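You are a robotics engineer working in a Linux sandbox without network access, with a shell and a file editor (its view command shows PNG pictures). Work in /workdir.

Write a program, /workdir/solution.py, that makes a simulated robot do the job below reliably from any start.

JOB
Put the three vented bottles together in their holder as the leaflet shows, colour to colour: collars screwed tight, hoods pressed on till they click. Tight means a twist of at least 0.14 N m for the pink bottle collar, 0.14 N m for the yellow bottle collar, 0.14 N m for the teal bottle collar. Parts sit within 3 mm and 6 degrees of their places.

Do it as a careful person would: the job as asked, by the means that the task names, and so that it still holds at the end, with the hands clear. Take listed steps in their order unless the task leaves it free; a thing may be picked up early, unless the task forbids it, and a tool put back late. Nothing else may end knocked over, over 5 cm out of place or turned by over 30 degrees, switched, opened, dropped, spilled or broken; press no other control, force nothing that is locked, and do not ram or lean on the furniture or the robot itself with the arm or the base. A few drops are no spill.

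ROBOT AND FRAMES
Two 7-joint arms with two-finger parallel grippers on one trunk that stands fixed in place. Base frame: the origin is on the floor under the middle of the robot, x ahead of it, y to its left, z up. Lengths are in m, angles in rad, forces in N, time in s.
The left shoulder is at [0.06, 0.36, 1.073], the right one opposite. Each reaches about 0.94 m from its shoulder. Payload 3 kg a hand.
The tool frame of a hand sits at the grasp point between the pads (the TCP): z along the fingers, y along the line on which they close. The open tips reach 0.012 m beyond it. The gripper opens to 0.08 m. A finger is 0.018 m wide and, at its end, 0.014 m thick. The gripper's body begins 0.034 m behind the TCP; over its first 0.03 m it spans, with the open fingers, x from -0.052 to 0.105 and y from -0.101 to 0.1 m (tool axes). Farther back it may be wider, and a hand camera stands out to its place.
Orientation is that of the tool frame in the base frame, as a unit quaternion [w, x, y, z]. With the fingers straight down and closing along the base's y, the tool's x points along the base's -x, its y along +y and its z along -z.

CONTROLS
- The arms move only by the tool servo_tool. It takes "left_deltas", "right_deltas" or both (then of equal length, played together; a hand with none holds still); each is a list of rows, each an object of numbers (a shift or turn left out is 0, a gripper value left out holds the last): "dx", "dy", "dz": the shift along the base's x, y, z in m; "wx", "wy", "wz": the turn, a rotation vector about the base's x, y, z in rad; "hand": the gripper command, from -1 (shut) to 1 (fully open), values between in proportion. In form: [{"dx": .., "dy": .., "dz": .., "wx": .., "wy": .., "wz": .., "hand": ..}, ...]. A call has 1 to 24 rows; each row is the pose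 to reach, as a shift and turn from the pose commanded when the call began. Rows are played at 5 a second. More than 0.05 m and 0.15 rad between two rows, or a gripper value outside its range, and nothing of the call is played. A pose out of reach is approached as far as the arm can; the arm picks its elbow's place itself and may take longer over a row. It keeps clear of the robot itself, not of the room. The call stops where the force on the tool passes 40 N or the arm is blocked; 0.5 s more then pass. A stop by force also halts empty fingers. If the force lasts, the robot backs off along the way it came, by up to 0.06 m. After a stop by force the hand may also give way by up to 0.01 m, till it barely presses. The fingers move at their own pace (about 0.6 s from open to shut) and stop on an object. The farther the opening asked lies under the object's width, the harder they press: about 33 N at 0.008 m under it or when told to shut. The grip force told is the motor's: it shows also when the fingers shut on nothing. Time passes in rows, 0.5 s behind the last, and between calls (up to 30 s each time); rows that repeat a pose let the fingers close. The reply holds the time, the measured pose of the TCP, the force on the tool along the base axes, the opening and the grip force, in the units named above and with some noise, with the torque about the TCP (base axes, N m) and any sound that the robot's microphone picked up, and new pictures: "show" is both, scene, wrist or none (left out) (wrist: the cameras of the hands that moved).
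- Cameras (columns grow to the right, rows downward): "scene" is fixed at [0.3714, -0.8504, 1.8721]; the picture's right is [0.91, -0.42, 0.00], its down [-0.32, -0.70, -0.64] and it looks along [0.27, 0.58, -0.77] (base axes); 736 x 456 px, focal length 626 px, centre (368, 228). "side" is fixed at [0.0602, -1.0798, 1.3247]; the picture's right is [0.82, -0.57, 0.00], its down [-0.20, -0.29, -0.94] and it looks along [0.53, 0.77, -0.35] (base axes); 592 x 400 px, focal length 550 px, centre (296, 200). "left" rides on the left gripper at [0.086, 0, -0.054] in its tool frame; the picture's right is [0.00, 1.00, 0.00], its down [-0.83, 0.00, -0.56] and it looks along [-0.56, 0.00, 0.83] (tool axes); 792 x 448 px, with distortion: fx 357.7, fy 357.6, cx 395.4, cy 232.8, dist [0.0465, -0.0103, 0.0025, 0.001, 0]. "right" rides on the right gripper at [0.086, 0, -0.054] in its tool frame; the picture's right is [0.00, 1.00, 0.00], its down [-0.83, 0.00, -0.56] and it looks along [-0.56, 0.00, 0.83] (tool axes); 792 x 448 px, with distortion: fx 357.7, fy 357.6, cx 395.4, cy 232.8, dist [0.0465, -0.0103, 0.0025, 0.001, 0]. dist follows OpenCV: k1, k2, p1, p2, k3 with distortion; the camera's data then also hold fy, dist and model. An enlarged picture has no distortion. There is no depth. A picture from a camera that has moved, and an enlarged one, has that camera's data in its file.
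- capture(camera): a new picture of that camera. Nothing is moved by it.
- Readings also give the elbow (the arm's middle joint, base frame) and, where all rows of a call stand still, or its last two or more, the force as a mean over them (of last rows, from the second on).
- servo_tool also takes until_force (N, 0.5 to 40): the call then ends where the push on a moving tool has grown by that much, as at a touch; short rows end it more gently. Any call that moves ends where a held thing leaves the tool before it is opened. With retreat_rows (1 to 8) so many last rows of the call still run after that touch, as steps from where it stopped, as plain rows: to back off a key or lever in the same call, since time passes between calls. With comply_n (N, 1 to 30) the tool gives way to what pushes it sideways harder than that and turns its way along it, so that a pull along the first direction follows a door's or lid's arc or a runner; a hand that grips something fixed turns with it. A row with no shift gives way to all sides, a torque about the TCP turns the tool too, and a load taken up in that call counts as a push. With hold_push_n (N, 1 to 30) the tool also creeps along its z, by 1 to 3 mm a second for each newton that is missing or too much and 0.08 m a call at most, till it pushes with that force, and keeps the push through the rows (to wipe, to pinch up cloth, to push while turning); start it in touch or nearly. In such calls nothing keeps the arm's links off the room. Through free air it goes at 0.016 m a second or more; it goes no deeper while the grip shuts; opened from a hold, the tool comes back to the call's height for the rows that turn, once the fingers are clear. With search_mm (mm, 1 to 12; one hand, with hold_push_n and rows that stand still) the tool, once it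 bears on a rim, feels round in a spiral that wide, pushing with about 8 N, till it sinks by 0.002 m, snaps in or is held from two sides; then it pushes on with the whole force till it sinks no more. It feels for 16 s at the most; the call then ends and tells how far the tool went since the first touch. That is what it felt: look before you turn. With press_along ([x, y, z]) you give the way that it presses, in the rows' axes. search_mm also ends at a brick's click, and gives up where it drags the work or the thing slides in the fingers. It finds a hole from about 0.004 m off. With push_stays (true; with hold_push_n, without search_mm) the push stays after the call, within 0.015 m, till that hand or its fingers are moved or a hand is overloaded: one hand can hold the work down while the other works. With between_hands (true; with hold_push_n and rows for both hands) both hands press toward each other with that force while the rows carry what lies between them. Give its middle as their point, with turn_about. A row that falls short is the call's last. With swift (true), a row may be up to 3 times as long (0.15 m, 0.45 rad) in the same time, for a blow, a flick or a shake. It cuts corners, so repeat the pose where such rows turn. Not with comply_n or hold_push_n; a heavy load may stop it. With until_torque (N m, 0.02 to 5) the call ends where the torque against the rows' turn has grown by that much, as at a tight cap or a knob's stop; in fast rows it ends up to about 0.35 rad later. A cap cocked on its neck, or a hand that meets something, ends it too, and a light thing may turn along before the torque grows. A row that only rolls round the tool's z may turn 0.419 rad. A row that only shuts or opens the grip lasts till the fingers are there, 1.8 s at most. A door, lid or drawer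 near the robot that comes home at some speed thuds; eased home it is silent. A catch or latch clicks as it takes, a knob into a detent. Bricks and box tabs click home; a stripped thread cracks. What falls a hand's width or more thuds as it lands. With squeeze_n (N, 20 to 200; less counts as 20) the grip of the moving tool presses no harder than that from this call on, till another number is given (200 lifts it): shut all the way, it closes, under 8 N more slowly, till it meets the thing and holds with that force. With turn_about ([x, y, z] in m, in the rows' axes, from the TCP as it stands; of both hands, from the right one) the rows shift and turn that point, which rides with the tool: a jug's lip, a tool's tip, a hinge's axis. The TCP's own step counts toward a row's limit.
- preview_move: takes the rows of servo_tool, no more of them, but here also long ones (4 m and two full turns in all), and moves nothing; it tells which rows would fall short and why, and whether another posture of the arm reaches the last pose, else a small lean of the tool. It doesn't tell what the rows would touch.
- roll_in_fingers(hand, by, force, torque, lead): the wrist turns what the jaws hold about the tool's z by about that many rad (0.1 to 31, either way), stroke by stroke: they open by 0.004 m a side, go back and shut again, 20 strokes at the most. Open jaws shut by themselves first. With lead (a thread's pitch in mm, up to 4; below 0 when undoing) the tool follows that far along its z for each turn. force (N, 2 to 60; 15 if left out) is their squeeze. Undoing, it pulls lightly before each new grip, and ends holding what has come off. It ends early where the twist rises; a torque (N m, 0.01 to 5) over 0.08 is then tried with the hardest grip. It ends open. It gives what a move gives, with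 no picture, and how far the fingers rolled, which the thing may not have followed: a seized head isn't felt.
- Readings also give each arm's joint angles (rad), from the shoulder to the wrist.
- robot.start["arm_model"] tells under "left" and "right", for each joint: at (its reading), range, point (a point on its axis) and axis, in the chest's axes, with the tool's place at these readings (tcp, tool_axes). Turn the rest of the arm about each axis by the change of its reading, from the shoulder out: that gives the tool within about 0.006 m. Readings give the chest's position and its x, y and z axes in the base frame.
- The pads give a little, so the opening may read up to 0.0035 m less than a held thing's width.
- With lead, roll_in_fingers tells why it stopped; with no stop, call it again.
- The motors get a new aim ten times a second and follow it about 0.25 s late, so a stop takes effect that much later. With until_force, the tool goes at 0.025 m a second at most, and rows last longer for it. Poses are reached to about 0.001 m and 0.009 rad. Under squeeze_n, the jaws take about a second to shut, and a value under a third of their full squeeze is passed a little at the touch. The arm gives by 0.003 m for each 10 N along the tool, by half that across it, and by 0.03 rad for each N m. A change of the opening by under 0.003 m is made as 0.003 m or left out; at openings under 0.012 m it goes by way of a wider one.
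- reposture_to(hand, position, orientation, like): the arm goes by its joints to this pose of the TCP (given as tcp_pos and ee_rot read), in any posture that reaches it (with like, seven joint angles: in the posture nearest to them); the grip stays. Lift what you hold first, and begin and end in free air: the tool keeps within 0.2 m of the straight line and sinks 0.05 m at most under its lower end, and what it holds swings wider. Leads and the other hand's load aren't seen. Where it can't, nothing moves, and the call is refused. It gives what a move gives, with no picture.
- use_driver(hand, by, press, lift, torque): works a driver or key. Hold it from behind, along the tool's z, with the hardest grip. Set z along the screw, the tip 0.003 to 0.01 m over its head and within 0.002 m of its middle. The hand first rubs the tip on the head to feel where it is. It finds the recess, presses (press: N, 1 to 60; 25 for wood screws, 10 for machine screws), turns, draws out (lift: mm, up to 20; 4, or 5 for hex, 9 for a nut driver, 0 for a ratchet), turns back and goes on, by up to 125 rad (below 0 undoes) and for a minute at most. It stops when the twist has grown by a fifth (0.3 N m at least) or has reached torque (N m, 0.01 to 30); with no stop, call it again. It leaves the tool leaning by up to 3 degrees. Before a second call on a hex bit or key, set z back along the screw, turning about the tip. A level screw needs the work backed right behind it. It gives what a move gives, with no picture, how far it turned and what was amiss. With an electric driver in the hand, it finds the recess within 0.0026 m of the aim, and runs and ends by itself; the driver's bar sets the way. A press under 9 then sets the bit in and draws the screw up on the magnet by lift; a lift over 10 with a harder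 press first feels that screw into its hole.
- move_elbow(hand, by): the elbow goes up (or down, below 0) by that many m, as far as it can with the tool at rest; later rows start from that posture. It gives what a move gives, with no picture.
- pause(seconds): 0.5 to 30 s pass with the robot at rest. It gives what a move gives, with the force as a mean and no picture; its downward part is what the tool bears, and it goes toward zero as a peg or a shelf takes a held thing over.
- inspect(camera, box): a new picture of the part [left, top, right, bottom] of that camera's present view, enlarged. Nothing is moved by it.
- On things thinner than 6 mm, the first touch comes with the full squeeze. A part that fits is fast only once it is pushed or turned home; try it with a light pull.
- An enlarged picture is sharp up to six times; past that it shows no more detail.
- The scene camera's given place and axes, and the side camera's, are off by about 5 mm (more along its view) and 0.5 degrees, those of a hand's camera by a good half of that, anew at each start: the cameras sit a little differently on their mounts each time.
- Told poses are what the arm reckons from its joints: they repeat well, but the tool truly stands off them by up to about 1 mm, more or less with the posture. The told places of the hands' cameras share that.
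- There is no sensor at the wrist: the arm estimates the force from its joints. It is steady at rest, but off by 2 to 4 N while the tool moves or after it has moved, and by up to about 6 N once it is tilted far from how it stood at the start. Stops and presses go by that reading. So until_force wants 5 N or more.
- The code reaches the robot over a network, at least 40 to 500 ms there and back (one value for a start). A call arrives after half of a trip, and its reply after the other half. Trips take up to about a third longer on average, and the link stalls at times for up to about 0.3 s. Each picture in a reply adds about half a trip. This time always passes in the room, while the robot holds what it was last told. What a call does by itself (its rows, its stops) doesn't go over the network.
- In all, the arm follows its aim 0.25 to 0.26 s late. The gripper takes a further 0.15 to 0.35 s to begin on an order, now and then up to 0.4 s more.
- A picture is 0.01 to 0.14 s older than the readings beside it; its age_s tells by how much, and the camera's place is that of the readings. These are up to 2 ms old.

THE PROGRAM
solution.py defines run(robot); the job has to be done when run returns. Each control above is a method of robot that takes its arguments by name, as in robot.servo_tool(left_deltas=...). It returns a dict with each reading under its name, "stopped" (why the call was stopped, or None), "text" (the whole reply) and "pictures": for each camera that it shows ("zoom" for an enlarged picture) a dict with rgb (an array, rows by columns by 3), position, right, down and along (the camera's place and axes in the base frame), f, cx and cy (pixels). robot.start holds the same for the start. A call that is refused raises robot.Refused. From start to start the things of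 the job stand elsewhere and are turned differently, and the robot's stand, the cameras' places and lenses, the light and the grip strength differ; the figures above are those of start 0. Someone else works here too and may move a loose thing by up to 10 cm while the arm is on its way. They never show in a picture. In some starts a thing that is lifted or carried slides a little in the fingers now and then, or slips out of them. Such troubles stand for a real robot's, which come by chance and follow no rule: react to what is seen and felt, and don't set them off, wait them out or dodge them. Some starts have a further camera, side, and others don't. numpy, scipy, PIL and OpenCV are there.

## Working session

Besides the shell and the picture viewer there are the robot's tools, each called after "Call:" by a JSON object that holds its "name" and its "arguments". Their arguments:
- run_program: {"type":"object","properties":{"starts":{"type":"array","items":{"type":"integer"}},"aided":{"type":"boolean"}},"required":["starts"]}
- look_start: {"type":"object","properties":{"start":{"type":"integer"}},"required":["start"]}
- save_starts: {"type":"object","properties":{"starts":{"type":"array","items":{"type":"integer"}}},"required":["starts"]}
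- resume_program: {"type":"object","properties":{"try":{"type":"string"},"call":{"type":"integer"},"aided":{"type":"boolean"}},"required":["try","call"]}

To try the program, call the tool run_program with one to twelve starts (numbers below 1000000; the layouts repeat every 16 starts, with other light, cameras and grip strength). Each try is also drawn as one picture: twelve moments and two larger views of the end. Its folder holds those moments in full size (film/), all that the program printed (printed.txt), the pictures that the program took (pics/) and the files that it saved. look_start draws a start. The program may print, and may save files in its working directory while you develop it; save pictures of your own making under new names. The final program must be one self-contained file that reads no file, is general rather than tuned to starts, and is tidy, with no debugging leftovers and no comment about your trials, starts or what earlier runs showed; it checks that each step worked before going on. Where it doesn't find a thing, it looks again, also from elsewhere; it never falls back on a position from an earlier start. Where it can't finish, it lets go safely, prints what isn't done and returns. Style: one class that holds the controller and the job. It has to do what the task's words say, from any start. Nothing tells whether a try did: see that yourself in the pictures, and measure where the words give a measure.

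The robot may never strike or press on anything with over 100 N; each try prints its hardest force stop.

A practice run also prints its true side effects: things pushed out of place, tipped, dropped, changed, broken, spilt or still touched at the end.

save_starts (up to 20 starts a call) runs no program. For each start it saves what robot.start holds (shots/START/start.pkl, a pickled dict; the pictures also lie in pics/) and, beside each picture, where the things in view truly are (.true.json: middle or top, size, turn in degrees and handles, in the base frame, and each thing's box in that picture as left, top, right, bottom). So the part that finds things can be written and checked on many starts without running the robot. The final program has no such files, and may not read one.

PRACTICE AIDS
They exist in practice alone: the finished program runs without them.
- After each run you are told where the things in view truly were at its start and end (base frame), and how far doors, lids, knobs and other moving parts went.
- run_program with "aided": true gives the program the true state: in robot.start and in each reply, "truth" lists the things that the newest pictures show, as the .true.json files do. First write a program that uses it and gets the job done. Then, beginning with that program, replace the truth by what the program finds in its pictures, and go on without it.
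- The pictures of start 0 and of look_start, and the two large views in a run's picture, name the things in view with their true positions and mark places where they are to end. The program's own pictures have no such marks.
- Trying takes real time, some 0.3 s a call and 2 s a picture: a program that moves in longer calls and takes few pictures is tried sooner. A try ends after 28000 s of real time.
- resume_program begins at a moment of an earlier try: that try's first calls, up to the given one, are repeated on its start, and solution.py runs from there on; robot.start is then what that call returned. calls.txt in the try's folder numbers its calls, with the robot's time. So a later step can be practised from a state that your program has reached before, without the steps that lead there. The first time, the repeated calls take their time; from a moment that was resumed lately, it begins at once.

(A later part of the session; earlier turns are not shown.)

View /tmp/a.png

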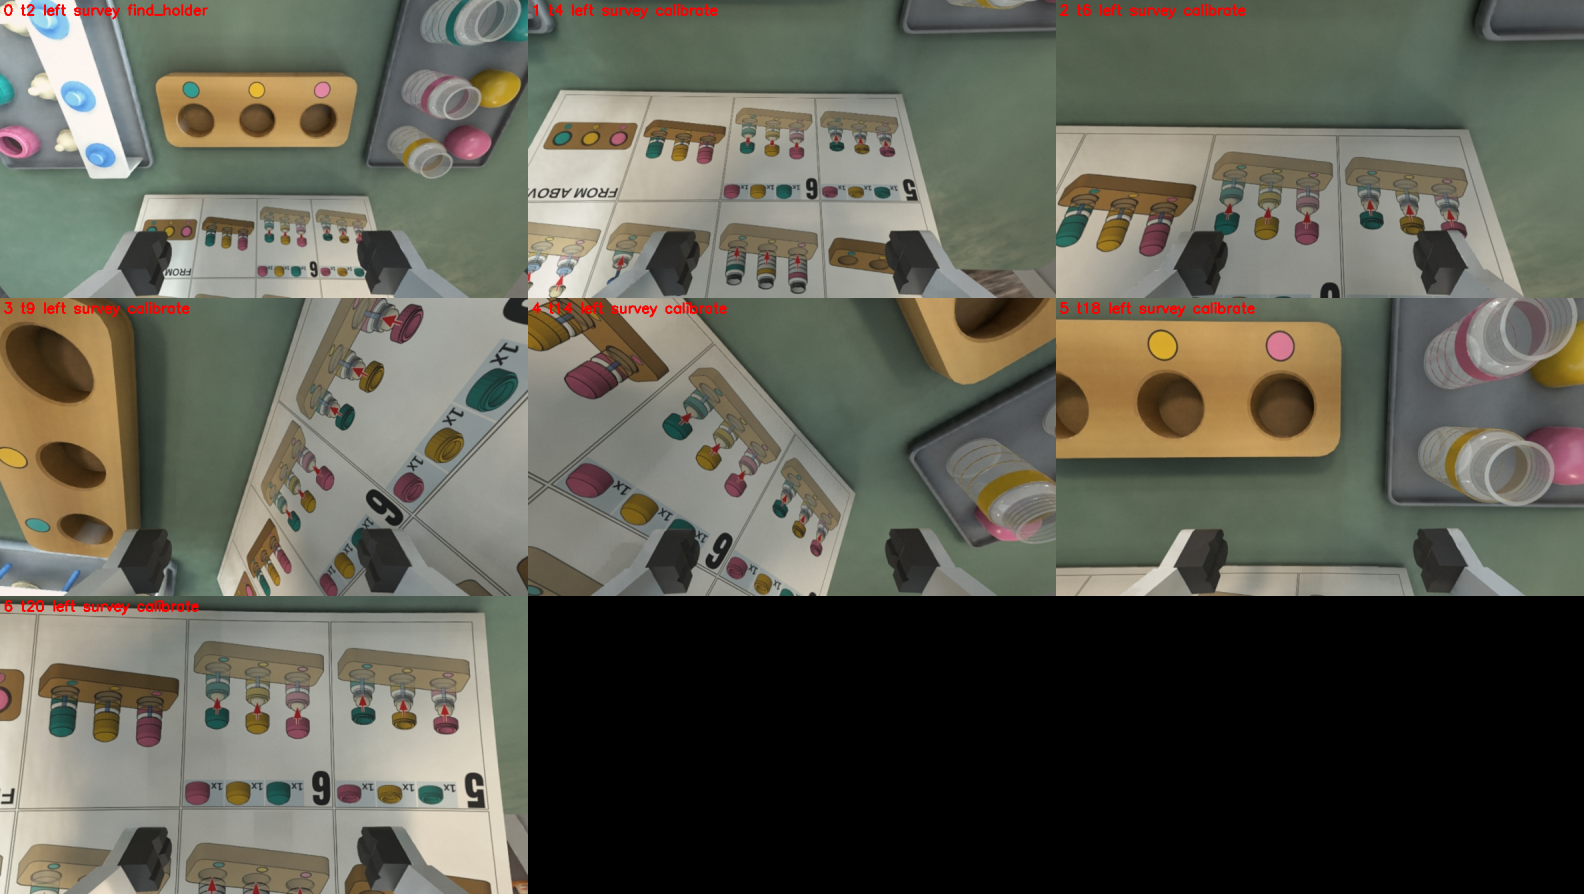

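```bash
cd /workdir/dev; wc -l *.py; cat build.sh; cat head.py vconst.py motion.py
```

```text
    99 aid.py
    36 base.py
    17 colstat.py
    50 colstat2.py
  1345 core.py
     6 ed.py
    35 exp1.py
    84 head.py
    52 log.py
    18 mkresume.py
   109 motion.py
    15 moves.py
    30 off.py
   212 plan.py
     8 show.py
   334 skills.py
   297 survey.py
    34 t_cal.py
    32 t_find.py
    18 t_held.py
    12 t_prof.py
    49 t_prof2.py
    11 t_v.py
    34 util.py
    30 vconst.py
   279 vision.py
    21 x_draw.py
    17 x_probe.py
    15 x_res.py
  3299 total
#!/bin/bash
# build.sh [extra.py]  -> dev build with logging
cd /workdir/dev
python3 - "$@" <<'PY'
import sys
s=open('head.py').read().replace('\n\nclass Setback','\n'+open('vconst.py').read()+'\nclass Setback')
for p in ('motion','vision','survey','plan','skills'): s+=open(p+'.py').read()
open('core.py','w').write(s)
s+=open('log.py').read()
for p in sys.argv[1:]: s+=open(p).read()
open('../solution.py','w').write(s)
PY
python3 -m pyflakes ../solution.py 2>/dev/null || python3 -m py_compile ../solution.py
"""Assemble three vented bottles in their holder, in the order of the leaflet."""
from contextlib import suppress
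from functools import cache
from itertools import islice, permutations, product
from types import SimpleNamespace as Record

import cv2
import numpy as np
from scipy.optimize import least_squares
from scipy.spatial.transform import Rotation

HANDS = ("left", "right")
SIDE = {"left": 1.0, "right": -1.0}
COLOURS = ("pink", "yellow", "teal")
STEPS = ("bottle", "vent", "teat", "collar", "hood")
UP = np.array([0.0, 0.0, 1.0])

# The arm: shoulder to wrist at full stretch, and the wrist's offsets from the TCP.
ARM_LENGTH, WRIST_BACK, WRIST_ASIDE = 0.719, 0.207, 0.088
# Turn of the hand from the line shoulder-TCP that the last joint allows with a margin.
YAW_RANGE = {"left": (-3.3, 1.6), "right": (-1.6, 3.3)}
TILTS = np.radians([0, 5, 10, -10, 15, 20, -20, 25, 30, -30, 35, 40, -40, 45, -45, 50, -50, 55, -55, 60, -60])
# A hand's camera in tool axes, and the direction in which it sees best past the fingers.
CAMERA_AT, CAMERA_AIM = np.array([0.086, 0.0, -0.054]), np.array([-0.47, 0.0, 0.883])

# Furniture of the job; heights count from the table top.
TABLE = 0.74
HOLDER_SIZE, HOLDER_TOP = (0.105, 0.275), 0.036
WELL_PITCH, WELL_BACK, DOT_FRONT = 0.09, 0.012, 0.035
TRAYS = ((("vent", "teat", "collar"), (0.268, 0.238)), (("bottle", "hood"), (0.268, 0.198)))
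TRAY_FLOOR, TRAY_RIM = 0.004, 0.014
RACK_SIZE, RACK_TOP, RACK_PLATE, RACK_PITCH = (0.25, 0.056), 0.057, 0.004, 0.085
LEAFLET_BACK, LEAFLET_WIDTH = 0.14, 0.46
TRAVEL = 0.195

# Each part is round; its origin is the middle of the face that it rests on.
# seat: height of the origin in the holder; entry: way down over what is there already;
# bulk: stacked cylinders (radius, bottom, top); grip: height of the pads' contact;
# gap: jaw opening to approach with; held: openings that mean it is in the jaws;
# rests: leans, in degrees, at which it can lie when it has fallen over.
PARTS = {
    "bottle": Record(seat=0.008, entry=0.028, bulk=((0.026, 0.0, 0.074), (0.02, 0.074, 0.086)), grip=0.080,
                     gap=0.058, held=(0.035, 0.043), squeeze=30, rests=(90,)),
    "vent": Record(seat=0.094, entry=0.048, bulk=((0.004, -0.048, 0.0), (0.0196, 0.0, 0.002), (0.009, 0.0, 0.0135)),
                   grip=0.011, gap=0.034, held=(0.014, 0.021), squeeze=25, rests=(72, 135, 180)),
    "teat": Record(seat=0.096, entry=0.014, bulk=((0.0195, 0.0, 0.003), (0.016, 0.0, 0.018), (0.006, 0.0, 0.034)),
                   grip=0.029, gap=0.028, held=(0.003, 0.013), squeeze=20, rests=(115, 180)),
    "collar": Record(seat=0.089, entry=0.041, bulk=((0.0255, 0.0, 0.021),), grip=0.010,
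                     gap=0.062, held=(0.046, 0.054), squeeze=30, rests=(90, 180)),
    "hood": Record(seat=0.1025, entry=0.028, bulk=((0.025, 0.0, 0.036),), grip=0.012,
                   gap=0.063, held=(0.043, 0.053), squeeze=20, rests=(90, 180)),
}
# How far a collar runs down its thread, in m and in rad.
COLLAR_TRAVEL, COLLAR_TURN = 0.004, 9.2
# How often the job turns to one part before it gives that part up.
TRIES = 14
# The cost of a plan that can't be carried out.
NO_WAY = 1e3


class Setback(Exception):
    """A step did not work out as expected; the job looks again and retries."""


class BottleJob:
    """The robot's controller and the job."""

    def __init__(self, robot):
        self.robot = robot
        self.readings = dict(robot.start)
        self.aim = {hand: self.pose(hand) for hand in HANDS}
        self.shoulder = {hand: np.array(robot.start["arm_model"][hand]["point"][0])
                         + robot.start["chest position"] for hand in HANDS}
        self.gains = {hand: np.ones(3, np.float32) for hand in HANDS}
        self.mounts = {hand: np.zeros(6) for hand in HANDS}
        self.clicked = False
        self.busy, self.load = HANDS[0], None
        self.bad_poses = []
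        self.holder = self.layout = None
        self.slots = {}
        self.trays = []
        self.rack = None
        self.parts = []

# Colours, once a picture is balanced on the table top: soft boxes of hue, saturation and
# least brightness. The boxes for GLARE catch what strong light has washed out.
TABLE_TINT = np.array([0.86, 1.0, 0.865])
LIT, GLARE, ANY_HUE = (15, 35), (215, 230), (-2, -1, 400, 401)
CREAM = ((24, 32, 58, 72), (0.08, 0.14, 0.34, 0.41), LIT)
TINTS = {
    "pink": [((305, 320, 356, 365), (0.14, 0.26, 0.7, 0.8), LIT), ((290, 305, 356, 365), (0.06, 0.12, 1, 2), GLARE)],
    "yellow": [((33, 38, 60, 68), (0.57, 0.65, 1, 2), LIT), ((40.5, 43, 60, 68), (0.33, 0.45, 1, 2), LIT),
               ((40, 43, 62, 70), (0.22, 0.28, 1, 2), GLARE)],
    "teal": [((155, 167, 184, 191), (0.22, 0.34, 1, 2), LIT)],
    "blue": [((184, 194, 224, 232), (0.16, 0.3, 1, 2), LIT), ((174, 180, 224, 232), (0.05, 0.11, 0.3, 0.36), GLARE)],
    "cream": [CREAM],
    "pale": [CREAM, (ANY_HUE, (-2, -1, 0.14, 0.2), GLARE)],
    "table": [((72, 88, 145, 160), (0.06, 0.1, 0.24, 0.3), LIT)],
    "glass": [(ANY_HUE, (-2, -1, 0.09, 0.13), (70, 100))],
}
# Outlines of the round parts as convex pieces, each a list of (radius, height).
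PROFILES = {
    "dot": [[(0.010, 0.0)]],
    "bottle": [[(0.023, 0.0), (0.025, 0.003), (0.0253, 0.066), (0.021, 0.074)], [(0.02, 0.074), (0.02, 0.086)]],
    "vent": [[(0.0196, 0.0), (0.0196, 0.0018)], [(0.0087, 0.0018), (0.0087, 0.0128)]],
    "tube": [[(0.0037, -0.048), (0.0037, 0.0)]],
    "teat": [[(0.0195, 0.0), (0.0195, 0.002)],
             [(0.016, 0.002), (0.016, 0.009), (0.0137, 0.015), (0.0088, 0.020)],
             [(0.0055, 0.020), (0.0055, 0.0306), (0.002, 0.033)]],
    "collar": [[(0.0252, 0.0), (0.0254, 0.015), (0.0245, 0.016)], [(0.0215, 0.016), (0.0215, 0.0207)]],
    "hood": [[(0.0247, 0.0), (0.0249, 0.019), (0.0239, 0.025), (0.022, 0.030), (0.015, 0.034), (0.008, 0.036)]],
}
BAND = [(0.0257, 0.0518), (0.0257, 0.065)]

    # ------------------------------------------------------------------ motion

    @staticmethod
    def attitude(yaw, tilt=0.0):
        """Tool axes for level jaws: fingers down, leaning forward by tilt, turned by yaw."""
        c, s, ct, st = np.cos(yaw), np.sin(yaw), np.cos(tilt), np.sin(tilt)
        return np.array([[-c * ct, -s, c * st], [-s * ct, c, s * st], [-st, 0.0, -ct]])

    def pose(self, hand):
        w, x, y, z = self.readings[hand + "_ee_rot"]
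        return np.array(self.readings[hand + "_tcp_pos"]), Rotation.from_quat([x, y, z, w]).as_matrix()

    def opening(self, hand):
        return self.readings[hand + "_opening"]

    def bearing(self, hand, point):
        return np.arctan2(point[1] - self.shoulder[hand][1], point[0] - self.shoulder[hand][0])

    def unwind(self, hand, point, yaw):
        """The same yaw, counted so that it lies in the last joint's range."""
        middle = self.bearing(hand, point) + np.mean(YAW_RANGE[hand])
        return middle + (yaw - middle + np.pi) % (2 * np.pi) - np.pi

    def angles(self, hand):
        """Yaw and tilt of the commanded pose."""
        point, axes = self.aim[hand]
        return self.unwind(hand, point, np.arctan2(-axes[0, 1], axes[1, 1])), np.arctan2(-axes[2, 0], -axes[2, 2])

    def rows(self, hand, poses):
        point, axes = self.aim[hand]
        deltas = [np.r_[p - point, Rotation.from_matrix(r @ axes.T).as_rotvec()] for p, r in poses]
        return [dict(zip(("dx", "dy", "dz", "wx", "wy", "wz"), delta.tolist())) for delta in deltas]

    def servo(self, hand, poses, gap=None, **options):
        """Play one call through the given poses and keep track of the commanded pose."""
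        rows = self.rows(hand, poses)
        if gap is not None:
            rows = [dict(row, hand=gap / 0.04 - 1) for row in rows]
        try:
            reply = self.robot.servo_tool(**{hand + "_deltas": rows}, **options)
        except self.robot.Refused as refusal:
            raise Setback(str(refusal)) from refusal
        self.readings.update(reply)
        self.clicked |= "snap" in reply["text"]
        measured, asked = self.pose(hand), poses[-1]
        miss = measured[0] - asked[0]
        twist = Rotation.from_matrix(measured[1] @ asked[1].T).as_rotvec()
        if reply["stopped"] or "hold_push_n" in options or np.linalg.norm(np.r_[miss, twist / 8]) > 0.004:
            self.aim[hand] = measured
        else:
            self.aim[hand] = asked[0] + 0.3 * miss, Rotation.from_rotvec(0.3 * twist).as_matrix() @ asked[1]
        return reply

    def move(self, hand, *goals, gap=None, step=0.04, **options):
        """Go in straight lines through goals (point, yaw, tilt); returns why it stopped, if it did."""
        here = np.r_[self.aim[hand][0], self.angles(hand), 0.0]
        here[5] = np.arcsin(self.aim[hand][1][2, 1])
        poses = []
        for point, yaw, tilt in goals:
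            there = np.r_[point, yaw, tilt, 0.0]
            count = int(max(np.linalg.norm((there - here)[:3]) / step, np.abs(there - here)[3:].sum() / 0.14)) + 1
            for x, y, z, turn, lean, roll in np.linspace(here, there, count + 1)[1:]:
                rolled = Rotation.from_rotvec(roll * np.array([np.cos(turn), np.sin(turn), 0.0])).as_matrix()
                poses.append((np.array([x, y, z]), rolled @ self.attitude(turn, lean)))
            here = there
        for first in range(0, len(poses), 24):
            stopped = self.servo(hand, poses[first:first + 24], gap, **options)["stopped"]
            if stopped:
                return stopped
        return None

    def arrive(self, hand, *goals, **options):
        """Move through goals; a last one that is blocked or out of reach is noted as a bad pose."""
        stopped = self.move(hand, *goals, **options)
        (point, yaw, tilt), (there, axes) = goals[-1], self.pose(hand)
        if stopped or np.linalg.norm(there - point) > 0.004 or np.trace(axes.T @ self.attitude(yaw, tilt)) < 2.997:
            self.bad_poses.append((hand, point, self.attitude(yaw, tilt)))
            raise Setback(stopped or "the arm fell short")

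    def shift(self, hand, by, **options):
        return self.move(hand, (self.aim[hand][0] + by, *self.angles(hand)), **options)

    def travel(self, hand, point, yaw, tilt, gap=None):
        """Rise to the travel height, cross over and come down to the pose."""
        start, (yaw0, tilt0) = self.aim[hand][0], self.angles(hand)
        height = TABLE + TRAVEL + 0.07 * max(abs(tilt) - 0.3, abs(tilt0) - 0.3, 0)
        goals = []
        if np.linalg.norm((point - start)[:2]) > 0.02 or abs(yaw - yaw0) + abs(tilt - tilt0) > 0.1:
            if start[2] < height - 0.01:
                goals.append((np.r_[start[:2], height], yaw0, tilt0))
            if point[2] < height - 0.01:
                goals.append((np.r_[point[:2], height], yaw, tilt))
        stopped = self.move(hand, *goals, (point, yaw, tilt), gap=gap)
        if stopped:
            raise Setback(stopped)

    def jaws(self, hand, gap, **options):
        return self.servo(hand, [self.aim[hand]], gap, **options)

    def park(self, hand):
        """Take the hand out of the other's way."""
        point = np.r_[self.shoulder[hand][:2] + [0.36, 0.08 * SIDE[hand]], TABLE + 0.3]
        if np.linalg.norm(self.aim[hand][0] - point) > 0.03:
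            self.travel(hand, point, 0.0, 0.0)

    def take_turn(self, hand):
        self.busy = hand
        self.park(HANDS[1 - HANDS.index(hand)])
```

```bash
cd /workdir/dev; cat vision.py
```

```text
    # ---------------------------------------------------------------- pictures

    def look(self, hand):
        """Take a picture with a hand's camera."""
        reply = self.robot.capture(camera=hand)
        self.readings.update(reply)
        return self.read_view(hand, reply["pictures"][hand])

    def read_view(self, hand, picture):
        """Balance a picture's colours, and note its camera and where the fingers hide it."""
        rgb = cv2.GaussianBlur(picture["rgb"].astype(np.float32), (0, 0), 0.7) + 0.5
        logs = np.log(rgb[::4, ::4].reshape(-1, 3))
        green = logs[:, 1] - logs[:, ::2].mean(axis=1)
        table = ((green > 0.08) & (green < 0.3) & (np.abs(logs[:, 0] - logs[:, 2]) < 0.4)
                 & (logs[:, 1] > np.log(50)) & (logs[:, 1] < np.log(240)))
        if table.mean() > 0.08:
            tint = np.exp(np.median(logs[table] - logs[table, 1:2], axis=0))
            self.gains[hand] = (TABLE_TINT / tint).astype(np.float32)
        balanced = rgb * self.gains[hand]
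        burnt = (rgb.min(axis=2) > 210) & (np.ptp(rgb, axis=2) < np.ptp(balanced, axis=2))
        rgb = np.where(burnt[..., None], rgb, balanced)
        view = Record(hand=hand, tool=self.pose(hand), rgb=rgb, hsv=cv2.cvtColor(rgb, cv2.COLOR_RGB2HSV), maps={},
                      told=(np.array(picture["position"]),
                            np.array([picture[name] for name in ("right", "down", "along")]).T),
                      focal=np.array([picture["f"], picture.get("fy", picture["f"])]),
                      centre=np.array([picture["cx"], picture["cy"]]),
                      dist=np.array(picture.get("dist", np.zeros(5))),
                      clear=np.zeros(rgb.shape[:2], np.float32))
        self.mount(view, self.mounts[hand])
        view.clear[2:-2, 2:-2] = 1
        point, axes = view.tool
        for side in (-1, 1):
            finger = np.array([(x, side * (self.opening(hand) / 2 + y), z) for x in (-0.0095, 0.0095)
                               for z, inner, outer in ((0.012, 0, 0.015), (-0.01, 0, 0.018), (-0.036, 0.012, 0.042))
                               for y in (inner, outer)])
            pixels = self.project(view, point + finger @ axes.T)
            cv2.fillConvexPoly(view.clear, cv2.convexHull(pixels.astype(np.int32)), 0)
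        return view

    @staticmethod
    def mount(view, error):
        """Place a view's camera, given how far it is shifted and turned on its mount."""
        origin, axes = view.told
        view.origin, view.axes = origin + axes @ error[:3], axes @ Rotation.from_rotvec(error[3:]).as_matrix()

    @staticmethod
    def project(view, points):
        local = (points - view.origin) @ view.axes
        x, y = np.moveaxis(np.clip(local[..., :2] / np.maximum(local[..., 2:], 0.01), -1.6, 1.6), -1, 0)
        k1, k2, p1, p2, k3 = view.dist
        square = x * x + y * y
        scale = 1 + square * (k1 + square * (k2 + square * k3))
        return view.centre + view.focal * np.stack(
            [x * scale + 2 * p1 * x * y + p2 * (square + 2 * x * x),
             y * scale + 2 * p2 * x * y + p1 * (square + 2 * y * y)], axis=-1)

    @staticmethod
    def cast(view, pixels, height):
        """Where the rays through pixels meet a level plane."""
        plain = cv2.undistortPoints(((pixels - view.centre) / view.focal)[:, None], np.eye(3), view.dist)[:, 0]
        rays = np.c_[plain, np.ones(len(plain))] @ view.axes.T
        return view.origin + rays * (height - view.origin[2]) / np.minimum(rays[:, 2:], -0.05)

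    @staticmethod
    def sample(image, pixels):
        return cv2.remap(image, np.atleast_3d(pixels - 0.5).astype(np.float32), None, cv2.INTER_LINEAR)

    def tint_maps(self, view, tint):
        """How well each pixel fits a colour, from 0 to 1; for cream also with the glare added."""
        if tint == "tray":
            return [1 - self.tint_maps(view, "table")[0]]
        names = ("cream", "pale") if tint == "cream" else (tint,)
        hue, saturation, value = np.moveaxis(view.hsv, -1, 0)
        for name in names:
            if name not in view.maps:
                view.maps[name] = np.max(
                    [np.interp(hue, hues, (0, 1, 1, 0)) * np.interp(saturation, saturations, (0, 1, 1, 0))
                     * np.interp(value, values, (0, 1)) for hues, saturations, values in TINTS[name]],
                    axis=0).astype(np.float32)
        return [view.maps[name] for name in names]

    # ------------------------------------------------------------ model fitting

    @staticmethod
    def frame(axis):
        """Axes whose z is the given direction."""
        across = np.cross(np.eye(3)[np.argmin(np.abs(axis))], axis)
        across /= np.linalg.norm(across)
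        return np.array([across, np.cross(axis, across), axis]).T

    @staticmethod
    def lathe(profile, turns=np.linspace(0, 2 * np.pi, 48, endpoint=False)):
        return np.concatenate([np.c_[r * np.cos(turns), r * np.sin(turns), np.full(len(turns), z)]
                               for r, z in profile])

    @staticmethod
    def tint_of(thing):
        return {"vent": "blue", "teat": "cream", "tray": "tray"}.get(thing.kind, thing.colour)

    def loops(self, view, thing):
        """The closed outlines that a thing shows in a view, each with its colour."""
        tint, loops = self.tint_of(thing), []
        if thing.kind == "tray":
            solids = [np.array([(x * (thing.size[0] / 2 - a), y * (thing.size[1] / 2 - b), z)
                                for x in (-1, 1) for y in (-1, 1) for a, b in ((0, 0.008), (0.008, 0))
                                for z in (0, TRAY_RIM)])]
        else:
            solids = [self.lathe(piece) for piece in PROFILES[thing.kind]]
        if thing.kind == "vent" and thing.bare:
            solids.append(self.lathe(PROFILES["tube"][0]))
        if thing.kind == "hood" and thing.well:
            drop = PARTS["hood"].seat - PARTS["collar"].seat + COLLAR_TRAVEL
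            solids.append(self.lathe(PROFILES["collar"][0]) - drop * UP)
        if thing.kind == "bottle":
            x, y, _ = (view.origin - thing.at) @ thing.axes
            half = np.arccos(min(BAND[0][0] / np.hypot(x, y), 0.9))
            turns = np.arctan2(y, x) + np.linspace(-half, half, 25)
            band = np.r_[self.lathe(BAND[:1], turns), self.lathe(BAND[1:], turns[::-1])]
            loops, tint = [(thing.at + band @ thing.axes.T, tint)], "glass"
        for solid in solids:
            points = thing.at + solid @ thing.axes.T
            hull = cv2.convexHull(self.project(view, points).astype(np.float32), returnPoints=False)
            loops.append((points[hull[:, 0]], tint))
        return loops

    def outline(self, view, thing):
        """Points along a thing's outer outline, with their pixels, outward normals and colour."""
        loops = [(points, self.project(view, points), tint) for points, tint in self.loops(view, thing)]
        for points, pixels, tint in loops:
            edges = np.roll(pixels, -1, axis=0) - pixels
            lengths = np.linalg.norm(edges, axis=1) + 1e-9
            ends = np.cumsum(lengths)
            marks = np.arange(0.5, ends[-1], max(3.0, ends[-1] / 150))
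            index = np.searchsorted(ends, marks)
            share = (1 - (ends[index] - marks) / lengths[index])[:, None]
            spots = points[index] * (1 - share) + np.roll(points, -1, axis=0)[index] * share
            sense = np.sign(cv2.contourArea(pixels.astype(np.float32), oriented=True))
            normals = sense * edges[index, ::-1] * (1, -1) / lengths[index, None]
            places = self.project(view, spots)
            outer = np.ones(len(spots), bool)
            for _, other, other_tint in loops:
                if other is not pixels and other_tint == tint:
                    contour = other.astype(np.float32)
                    outer &= np.array([cv2.pointPolygonTest(contour, place.tolist(), False) < 0
                                       for place in places + 1.5 * normals], bool)
            if outer.any():
                yield spots[outer], places[outer], normals[outer], tint

    def edges(self, view, places, normals, tint, reach):
        """Along each normal, the distance to where the colour ends; NaN where it doesn't."""
        offsets = np.arange(-reach - 3, reach + 3.1, 0.5)
        lines = places[:, None] + offsets[:, None] * normals[:, None]
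        clear = self.sample(view.clear, lines) > 0.99
        sides = np.array([[1, 1, 1, 1, 1, 0, 0, 0, -1, -1, -1, -1, -1]], np.float32) / 5
        step = np.max([cv2.filter2D(self.sample(match, lines), -1, sides)
                       for match in self.tint_maps(view, tint)], axis=0)
        step *= cv2.erode(clear.astype(np.float32), np.ones_like(sides, np.uint8)) * (np.abs(offsets) <= reach)
        slope = np.linalg.norm(np.gradient(self.sample(view.rgb, lines), axis=1), axis=2)
        best = np.argmax(step * np.sqrt(slope) * np.exp(-0.5 * (offsets / reach) ** 2), axis=1)
        found = offsets[best]
        for _ in range(3):
            weights = slope ** 3 * np.exp(-0.5 * ((offsets - found[:, None]) / 1.2) ** 2) + 1e-9
            found = weights @ offsets / weights.sum(axis=1)
        found[step[np.arange(len(best)), best] < 0.35] = np.nan
        return found, clear[:, np.abs(offsets) <= 3].all(axis=1)

    def behind_rack(self, view, points):
        """Which of the points the rack's plate hides from a view."""
        if self.rack is None:
            return np.zeros(len(points), bool)
        share = (TABLE + RACK_TOP - RACK_PLATE / 2 - points[:, 2:]) / (view.origin[2] - points[:, 2:])
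        crossing = (points + share * (view.origin - points) - self.rack.at) @ self.rack.axes
        return (share[:, 0] > 0.01) & (np.abs(crossing[:, :2]) < np.divide(RACK_SIZE, 2) + 0.003).all(axis=1)

    def fit(self, views, thing, freedom, reach=12):
        """A copy of the thing, moved till its outline lies on the edges seen.

        Each row of freedom is a shift, a turn and a squash between the jaws that it may undergo,
        sized as likely. The copy tells how much of its outline is in view (seen) and how much
        of that lies on an edge (support)."""
        first, thing = thing, Record(**vars(thing))
        jaw = views[0].tool[1][:, 1]
        amounts = np.zeros(len(freedom))
        thing.seen = thing.support = 0.0
        for width in np.geomspace(reach, 2.5, 5).round():
            rows, misses, main, seen = [], [], [], []
            for view in views:
                for spots, places, normals, tint in self.outline(view, thing):
                    found, clear = self.edges(view, places, normals, tint, width)
                    shifted = self.project(view, spots[:, None] + 1e-4 * np.eye(3))
                    pull, arms = np.einsum("nij,nj->ni", shifted - places[:, None], normals) / 1e-4, spots - thing.at
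                    rows.append(np.c_[pull, np.cross(arms, pull), (pull @ jaw) * (arms @ jaw)] @ freedom.T)
                    hidden = self.behind_rack(view, spots)
                    misses.append(np.where(hidden, np.nan, found))
                    main.append(np.full(len(found), tint != "glass"))
                    seen.append(clear & ~hidden)
            if not rows:
                return thing
            rows, misses, main, seen = map(np.concatenate, (rows, misses, main, seen))
            valid, change = np.isfinite(misses), np.zeros(len(freedom))
            for scale in np.geomspace(width / 2, max(width / 8, 0.5), 4):
                weighted = rows[valid].T * 0.2 / (1 + ((misses - rows @ change)[valid] / scale) ** 2)
                change = np.linalg.solve(weighted @ rows[valid] + np.eye(len(freedom)),
                                         weighted @ misses[valid] - amounts)
            amounts += change
            motion = amounts @ freedom
            thing.at = first.at + motion[:3]
            thing.axes = ((np.eye(3) + motion[6] * np.outer(jaw, jaw))
                          @ Rotation.from_rotvec(motion[3:6]).as_matrix() @ first.axes)
        on_edge = np.abs(np.where(valid, misses - rows @ change, 9)) < 1.3
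        thing.seen = (main & seen).sum() / max(main.sum(), 1)
        thing.support = (main & seen & on_edge).sum() / max((main & seen).sum(), 10)
        return thing

    @staticmethod
    def freedom(level=0.0, height=0.0, lean=0.0, spin=0.0, squash=0.0):
        """The likely shifts and turns along the base's axes, as rows for fit."""
        sizes = np.array([level, level, height, lean, lean, spin, squash])
        return np.diag(sizes)[sizes > 0]

    @staticmethod
    def thing(kind, colour, at, axes=np.eye(3)):
        """A thing at a pose. well: the stack that it is on; fast: it is home there;
        bare: it is held or lies, so that all of it shows; astray: its place is in doubt."""
        return Record(kind=kind, colour=colour, at=np.array(at, float), axes=axes,
                      well=None, fast=False, bare=False, astray=False, clicked=False, turned=0.0, tries=0)

    def blobs(self, view, tint):
        """Middle and area, in pixels, of each patch of a colour."""
        moments = []
        for match in self.tint_maps(view, tint):
            mask = (match * view.clear > 0.5).astype(np.uint8)
            for operation in (cv2.MORPH_OPEN, cv2.MORPH_CLOSE):
                mask = cv2.morphologyEx(mask, operation, np.ones((3, 3), np.uint8))
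            moments += map(cv2.moments, cv2.findContours(mask, cv2.RETR_EXTERNAL, cv2.CHAIN_APPROX_SIMPLE)[0])
        return [(np.array([m["m10"], m["m01"]]) / m["m00"] + 0.5, m["m00"]) for m in moments if m["m00"] > 60]

    def lay_on(self, view, thing, middle):
        """Slide a thing level till its coloured patch is centred on a pixel; returns its area."""
        height = thing.at[2] + 0.02
        thing.at[:2] = self.cast(view, middle[None], height)[0, :2]
        for _ in range(3):
            loops = [self.project(view, points) for points, tint in self.loops(view, thing) if tint != "glass"]
            moments = max((cv2.moments(loop.astype(np.float32)) for loop in loops), key=lambda m: m["m00"])
            centre = np.array([moments["m10"], moments["m01"]]) / max(moments["m00"], 1e-6)
            there, here = self.cast(view, np.array([middle, centre]), height)
            thing.at += there - here
        return moments["m00"]

    def is_hollow(self, view, thing):
        """Whether a collar's dark bore shows in the top of a thing."""
        rim = thing.at + self.lathe([(0.0185, 0.0205)]) @ thing.axes.T
        bore = thing.at + self.lathe([(0.009, 0.0205)]) @ thing.axes.T
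        light = [self.sample(view.hsv, self.project(view, points)[None])[0, :, 2] for points in (rim, bore)]
        return np.percentile(light[1], 20) < 0.6 * np.median(light[0])

    def sightings(self, view, models, known=()):
        """For each patch of the models' colour away from known pixels, the model that explains it."""
        found = []
        for middle, area in self.blobs(view, self.tint_of(models[0])):
            if any(np.linalg.norm(pixel - middle) < 0.45 * np.sqrt(area) for pixel in known):
                continue
            fits = []
            for model in models:
                guess = Record(**{**vars(model), "at": model.at.copy()})
                if not 0.3 < area / max(self.lay_on(view, guess, middle), 1) < 2.2:
                    continue
                if np.linalg.norm(guess.at - view.origin) > 0.65 or not (guess.kind == "dot" or self.can_rest(guess)):
                    continue
                guess = self.fit([view], guess, self.freedom(0.015, 0.0015, spin=0.3 * model.bare), 10)
                if (guess.kind in ("collar", "hood") and not model.bare
                        and self.is_hollow(view, guess) != (guess.kind == "collar")):
                    guess.support *= 0.6
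                fits.append(guess)
            best = max(fits, key=lambda guess: guess.support, default=None)
            if best and best.support > 0.55 and best.seen > 0.5:
                found.append(best)
        return found
```

```bash
cd /workdir/dev; cat survey.py
```

```text
    # ------------------------------------------------------------ finding things

    def view_of(self, hand, target, distance, yaw=0.0, tilt=-0.1, lowest=TRAVEL):
        """Take a picture of a point from about that distance, or as near as the arm can come."""
        axes = self.attitude(yaw, tilt)
        point = target - axes @ (CAMERA_AT + distance * CAMERA_AIM)
        point[0], point[2] = max(point[0], 0.33), max(point[2], TABLE + lowest)
        while self.slack(hand, point, axes) < 0.02:
            point[:2] += 0.01 * (self.shoulder[hand] - point)[:2]
        self.take_turn(hand)
        self.travel(hand, point, yaw, tilt, None if self.load else 0.08)
        return self.look(hand)

    def on_holder(self, back, left, height, holder=None):
        """A point given in the holder's own axes."""
        x, y, yaw = self.holder if holder is None else holder
        c, s = np.cos(yaw), np.sin(yaw)
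        return np.array([x + c * back - s * left, y + s * back + c * left, TABLE + height])

    def dot(self, colour, holder=None):
        return self.on_holder(-DOT_FRONT, self.slots[colour], HOLDER_TOP, holder)

    def seat(self, kind, well):
        return self.on_holder(WELL_BACK, self.slots[well], PARTS[kind].seat)

    def place_holder(self, holder):
        """Note where the holder is; what stands in it goes along."""
        for part in self.parts:
            if part.well:
                slot = WELL_BACK, self.slots[part.well], 0.0
                part.at = part.at + self.on_holder(*slot, holder) - self.on_holder(*slot)
        self.holder = holder

    def spot_holder(self, view):
        """Find the holder by its row of three dots; says whether it is in this view."""
        dots = [self.sightings(view, [self.thing("dot", colour, (TABLE + HOLDER_TOP) * UP)]) for colour in COLOURS]
        for row in product(*dots):
            right, middle, left = sorted(row, key=lambda dot: dot.at[1])
            line = left.at - right.at
            if (abs(np.linalg.norm(line) - 2 * WELL_PITCH) < 0.012
                    and np.linalg.norm((left.at + right.at) / 2 - middle.at) < 0.006):
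                yaw = np.arctan2(-line[0], line[1])
                self.place_holder(np.r_[middle.at[:2] + DOT_FRONT * np.array([np.cos(yaw), np.sin(yaw)]), yaw])
                self.slots = {left.colour: WELL_PITCH, middle.colour: 0.0, right.colour: -WELL_PITCH}
                return True
        return False

    def find_holder(self):
        for x, y in ((0.68, 0.05), (0.8, 0.0), (0.55, 0.0), (0.68, -0.2), (0.68, 0.25)):
            for hand in HANDS:
                if self.spot_holder(self.view_of(hand, np.array([x, y, TABLE]), 0.4)):
                    return
        raise Setback("the holder is not to be seen")

    def dots_in(self, view, reach=12):
        """The holder's dots that show whole in a view, near where they are expected."""
        fits = [self.fit([view], self.thing("dot", colour, self.dot(colour)), self.freedom(0.01), reach)
                for colour in COLOURS]
        return [dot for dot in fits if dot.seen > 0.9 and dot.support > 0.7]

    def track_holder(self, view):
        """Bring the holder's place up to date from a view; says whether that worked."""
        dots = self.dots_in(view)
        if not dots or len(dots) == 1 and np.linalg.norm(dots[0].at - self.dot(dots[0].colour)) > 0.006:
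            return self.spot_holder(view)

        def misses(holder):
            return np.concatenate([(self.dot(dot.colour, holder) - dot.at)[:2] for dot in dots]
                                  + [0.02 * (holder - self.holder)[2:]])

        self.place_holder(least_squares(misses, self.holder).x)
        return True

    def calibrate(self, hand):
        """Find how a hand's camera sits on its mount, from the dots seen in several poses."""
        target, marks = self.on_holder(-DOT_FRONT, 0, HOLDER_TOP), []
        across = 0.7 * self.bearing(hand, target)
        for distance, yaw, tilt in ((0.3, 0, 0), (0.17, 0, 0), (0.2, across - 1.1, 0), (0.2, across + 1.1, 0),
                                    (0.2, 0, -0.45), (0.23, 0, 0.35)):
            view = self.view_of(hand, target, distance, yaw, tilt, lowest=0.13)
            marks += [(view, dot.colour, self.project(view, dot.at)) for dot in self.dots_in(view, 16)]

        def misses(state):
            pixels = []
            for view, colour, pixel in marks:
                self.mount(view, state[:6])
                pixels += list(self.project(view, self.dot(colour, state[6:9]) + state[9] * UP) - pixel)
            return np.r_[pixels, 200 * state[:3], 150 * state[3:6], 1200 * state[9]]

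        result = least_squares(misses, np.r_[np.zeros(6), self.holder, 0.0], x_scale=0.003, loss="soft_l1")
        if len(marks) < 11 or np.percentile(np.abs(result.fun), 85) > 1.2:
            return False
        self.mounts[hand], self.holder = result.x[:6], result.x[6:9]
        return True

    def ground(self, point):
        """Height of the tray floor or table top at a place."""
        return TABLE + TRAY_FLOOR * any(self.is_over(point, tray, tray.size) for tray in self.trays)

    def models(self, kind, colour, fallen=False):
        """The ways a part can stand or, once fallen, lie."""
        if not fallen:
            return [self.thing(kind, colour, (TABLE + (RACK_TOP if kind == "vent" else TRAY_FLOOR)) * UP)]
        models = [self.thing(kind, colour, (TABLE + top) * UP) for top in (HOLDER_TOP, RACK_TOP) if kind != "vent"]
        for lean in np.radians(PARTS[kind].rests):
            for heading in np.linspace(0, 2 * np.pi, 12 if lean < 3 else 1, endpoint=False):
                axis = np.array([np.cos(heading) * np.sin(lean), np.sin(heading) * np.sin(lean), np.cos(lean)])
                model = self.thing(kind, colour, np.zeros(3), self.frame(axis))
                model.at[2], model.bare = TABLE + TRAY_FLOOR / 2 + self.depth(model), True
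                models.append(model)
        return models

    @staticmethod
    def depth(part):
        """How far a part reaches below its origin."""
        upright = part.axes[2, 2] / np.linalg.norm(part.axes[:, 2])
        pieces = PROFILES[part.kind] + (PROFILES["tube"] if part.kind == "vent" else [])
        return max(r * np.sqrt(max(1 - upright ** 2, 0)) - z * upright for piece in pieces for r, z in piece)

    @staticmethod
    def lean(part):
        return np.arctan2(np.hypot(*part.axes[:2, 2]), part.axes[2, 2])

    @staticmethod
    def footing(place):
        """A frame on the table top, from x, y and yaw."""
        return Record(at=np.r_[place[:2], TABLE], axes=Rotation.from_rotvec(place[2] * UP).as_matrix())

    @staticmethod
    def is_over(point, frame, size):
        return (np.abs((point - frame.at) @ frame.axes)[:2] < np.divide(size, 2)).all()

    def can_rest(self, part):
        """Whether something bears a part at this pose; the leaflet's drawings don't count."""
        back, left, _ = (part.at - self.layout.at) @ self.layout.axes
        if back > LEAFLET_BACK and abs(left) < LEAFLET_WIDTH / 2 + 0.6 * back:
            return False
        foot = part.at[2] - self.depth(part) - TABLE
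        if foot > RACK_TOP - 0.008:
            return self.is_over(part.at, self.rack, RACK_SIZE)
        return self.is_over(part.at, self.footing(self.holder), HOLDER_SIZE) == (foot > HOLDER_TOP - 0.008)

    def standing_parts(self, view):
        """All the parts that a view shows upright on the table or in the rack."""
        groups = [sum((self.models(kind, colour) for kind in ("bottle", "collar", "hood")), []) for colour in COLOURS]
        groups += [self.models("vent", None), self.models("teat", None)]
        found, kept = [part for models in groups for part in self.sightings(view, models)], []
        for part in sorted(found, key=lambda part: -part.support):
            part.pixel = self.project(view, part.at + (0.058 if part.kind == "bottle" else 0.01) * UP)
            if all(np.linalg.norm(part.pixel - other.pixel) > 12 for other in kept):
                kept.append(part)
        return kept

    def find_parts(self):
        """Look over both trays, from more places while something is missing."""
        views, sightings = [], []
        tour = [("left", 0.29, 0.38, 0.0), ("left", 0.2, 0.38, 0.3), ("right", -0.3, 0.38, 0.0),
                ("right", -0.33, 0.33, 0.4), ("right", -0.26, 0.28, -0.3), ("left", 0.3, 0.3, -0.5),
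                ("left", 0.0, 0.42, 0.0), ("left", 0.42, 0.42, 0.0), ("right", -0.45, 0.42, 0.0),
                ("right", -0.25, 0.26, 1.2), ("right", -0.25, 0.26, -1.0)]
        for hand, left, distance, yaw in tour:
            views.append(self.view_of(hand, self.on_holder(-0.03, left, 0.02), distance, yaw))
            sightings += self.standing_parts(views[-1])
            self.parts = []
            for part in sorted(sightings, key=lambda part: -sum(
                    other.support * other.seen for other in sightings
                    if other.kind == part.kind and np.linalg.norm(other.at - part.at) < 0.015) - part.support):
                twins = [other for other in self.parts if (other.kind, other.colour) == (part.kind, part.colour)]
                if (len(twins) < (1 if part.colour else 3)
                        and all(np.linalg.norm(other.at - part.at) > 0.03 for other in self.parts)):
                    self.parts.append(part)
            if len(views) >= 4 and len(self.parts) == 3 * len(STEPS):
                break
        self.find_trays(views)
        for (kinds, _), tray in zip(TRAYS, self.trays):
            for kind, (index, colour) in product(kinds, enumerate(COLOURS)):
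                colour = None if kind in ("vent", "teat") else colour
                if sum((part.kind, part.colour) == (kind, colour) for part in self.parts) <= (0 if colour else index):
                    self.parts.append(self.thing(kind, colour, tray.at))
                    self.parts[-1].astray = True

    def find_trays(self, views):
        """Fit the trays round their parts; the rack runs through its vent tubes, its y toward the open tray."""
        trays = []
        for kinds, size in TRAYS:
            places = [part.at for part in self.parts if part.kind in kinds]
            if not places:
                raise Setback("a tray's parts are not to be seen")
            tray = self.thing("tray", None, np.r_[np.mean(places, axis=0)[:2], TABLE],
                              Rotation.from_rotvec(self.holder[2] * UP).as_matrix())
            tray.size = size
            for reach in (30, 8):
                tray = self.fit(views, tray, self.freedom(0.02, spin=0.1), reach)
            trays.append(tray)
        self.trays = trays
        across = trays[0].axes[:, 1]
        sides = [(part.at - trays[0].at) @ across for part in self.parts if part.kind == "vent"]
        if not sides:
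            raise Setback("the vent tubes are not to be seen")
        side = np.median(sides)
        self.rack = Record(at=trays[0].at + side * across, axes=trays[0].axes * (-np.sign(side), -np.sign(side), 1))

    def track_trays(self, view):
        """Bring the places of the trays up to date from a wide view; the rack goes along with its tray."""
        for tray in self.trays:
            found = self.fit([view], tray, self.freedom(0.005, spin=0.02), 24)
            if found.seen > 0.3 and found.support > 0.8:
                if tray is self.trays[0]:
                    turn = found.axes @ tray.axes.T
                    self.rack = Record(at=found.at + turn @ (self.rack.at - tray.at), axes=turn @ self.rack.axes)
                tray.at, tray.axes = found.at, found.axes

    def survey(self):
        self.find_holder()
        for hand in HANDS:
            for _ in range(3):
                if self.calibrate(hand):
                    break
                self.find_holder()
            else:
                raise Setback(f"the {hand} camera can't be calibrated")
        self.layout = self.footing(self.holder)
        self.find_parts()

    def spot(self, view, part, reach=12):
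        """Refine a loose part's place from a close view; says whether it is there."""
        if self.lean(part) > 0.05:
            found = self.fit([view], part, self.freedom(0.005, 0.001, 0.03, 0.1), reach)
        else:
            found = self.fit([view], part, self.freedom(0.005), reach)
            if found.at[2] < TABLE + 0.01 and found.at[2] != self.ground(found.at):
                found.at[2] = self.ground(found.at)
                found = self.fit([view], found, self.freedom(0.005), 8)
        if found.support < 0.5 or found.seen < 0.5:
            return False
        part.at, part.axes = found.at, found.axes
        return True

    def candidates(self, view, part):
        """Where a view may show a part that is no longer where it was: upright first, then fallen."""
        known = [self.project(view, self.dot(colour)) for colour in COLOURS]
        for other in self.parts:
            if not other.astray and self.tint_of(other) == self.tint_of(part):
                height = 0.058 if other.kind == "bottle" else 0.01
                known.append(self.project(view, other.at + height * other.axes[:, 2]))
        upright = self.models(part.kind, part.colour)
        yield from (guess for guess in self.sightings(view, upright, known) if guess.support > 0.75)
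        guesses = self.sightings(view, upright + self.models(part.kind, part.colour, fallen=True), known)
        yield from sorted(guesses, key=lambda guess: -guess.support)

    def view_under_rack(self, point, swing):
        """Look under the rack's plate from the open side of its tray."""
        x, y, _ = -self.rack.axes[:, 1]
        return self.view_of(self.nearer(self.rack.at), point, 0.33, np.arctan2(y, x) + swing, 0.5)

    def nearer(self, point):
        return min(HANDS, key=lambda hand: np.linalg.norm(self.shoulder[hand] - point))

    def confirm(self, view, guess):
        """Check a sighting from another side, and refine it by both views."""
        yaw = self.angles(view.hand)[0]
        for swing in (0.6, -0.6):
            if self.way_out(guess):
                second = self.view_under_rack(guess.at + 0.015 * UP, swing / 2)
            else:
                second = self.view_of(view.hand, guess.at + 0.015 * UP, 0.24, np.clip(yaw, -0.5, 0.5) + swing)
            found = Record(**vars(guess))
            if self.spot(second, found) and np.linalg.norm(found.at - guess.at) < 0.01:
                freedom = self.freedom(0.005, 0.002, 0.05, 0.1) if guess.bare else self.freedom(0.005)
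                return self.fit([view, second], found, freedom, 8)
        return None

    def search_views(self, point):
        """Views round a place, under the rack and then all over the table."""
        point = np.r_[point[:2], TABLE + 0.02]
        yield self.view_of(self.nearer(point), point, 0.3)
        if np.linalg.norm(point - self.rack.at) < 0.25:
            yield self.view_under_rack(self.rack.at + 0.015 * UP, 0.0)
        for yaw in (0.9, -0.9):
            yield self.view_of(self.nearer(point), point, 0.28, yaw)
        for (back, yaw), left in product(((-0.06, 0.0), (0.08, 0.6), (-0.1, -0.6)), (0.3, 0.0, -0.3)):
            target = self.layout.at + self.layout.axes @ (back, left * np.copysign(1, point[1]), 0.02)
            yield self.view_of(self.nearer(target), target, 0.4, yaw)

    def relocate(self, part):
        """Search for a part, starting from its last known place."""
        for view in self.search_views(part.at):
            self.track_holder(view)
            self.track_trays(view)
            for guess in islice(self.candidates(view, part), 3):
                found = self.confirm(view, guess)
                self.note("guess", found=found or guess, goal=guess.at, ok=bool(found), at=guess.at)
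                if found:
                    part.at, part.axes, part.bare, part.astray = found.at, found.axes, found.bare, False
                    return True
        return False
```

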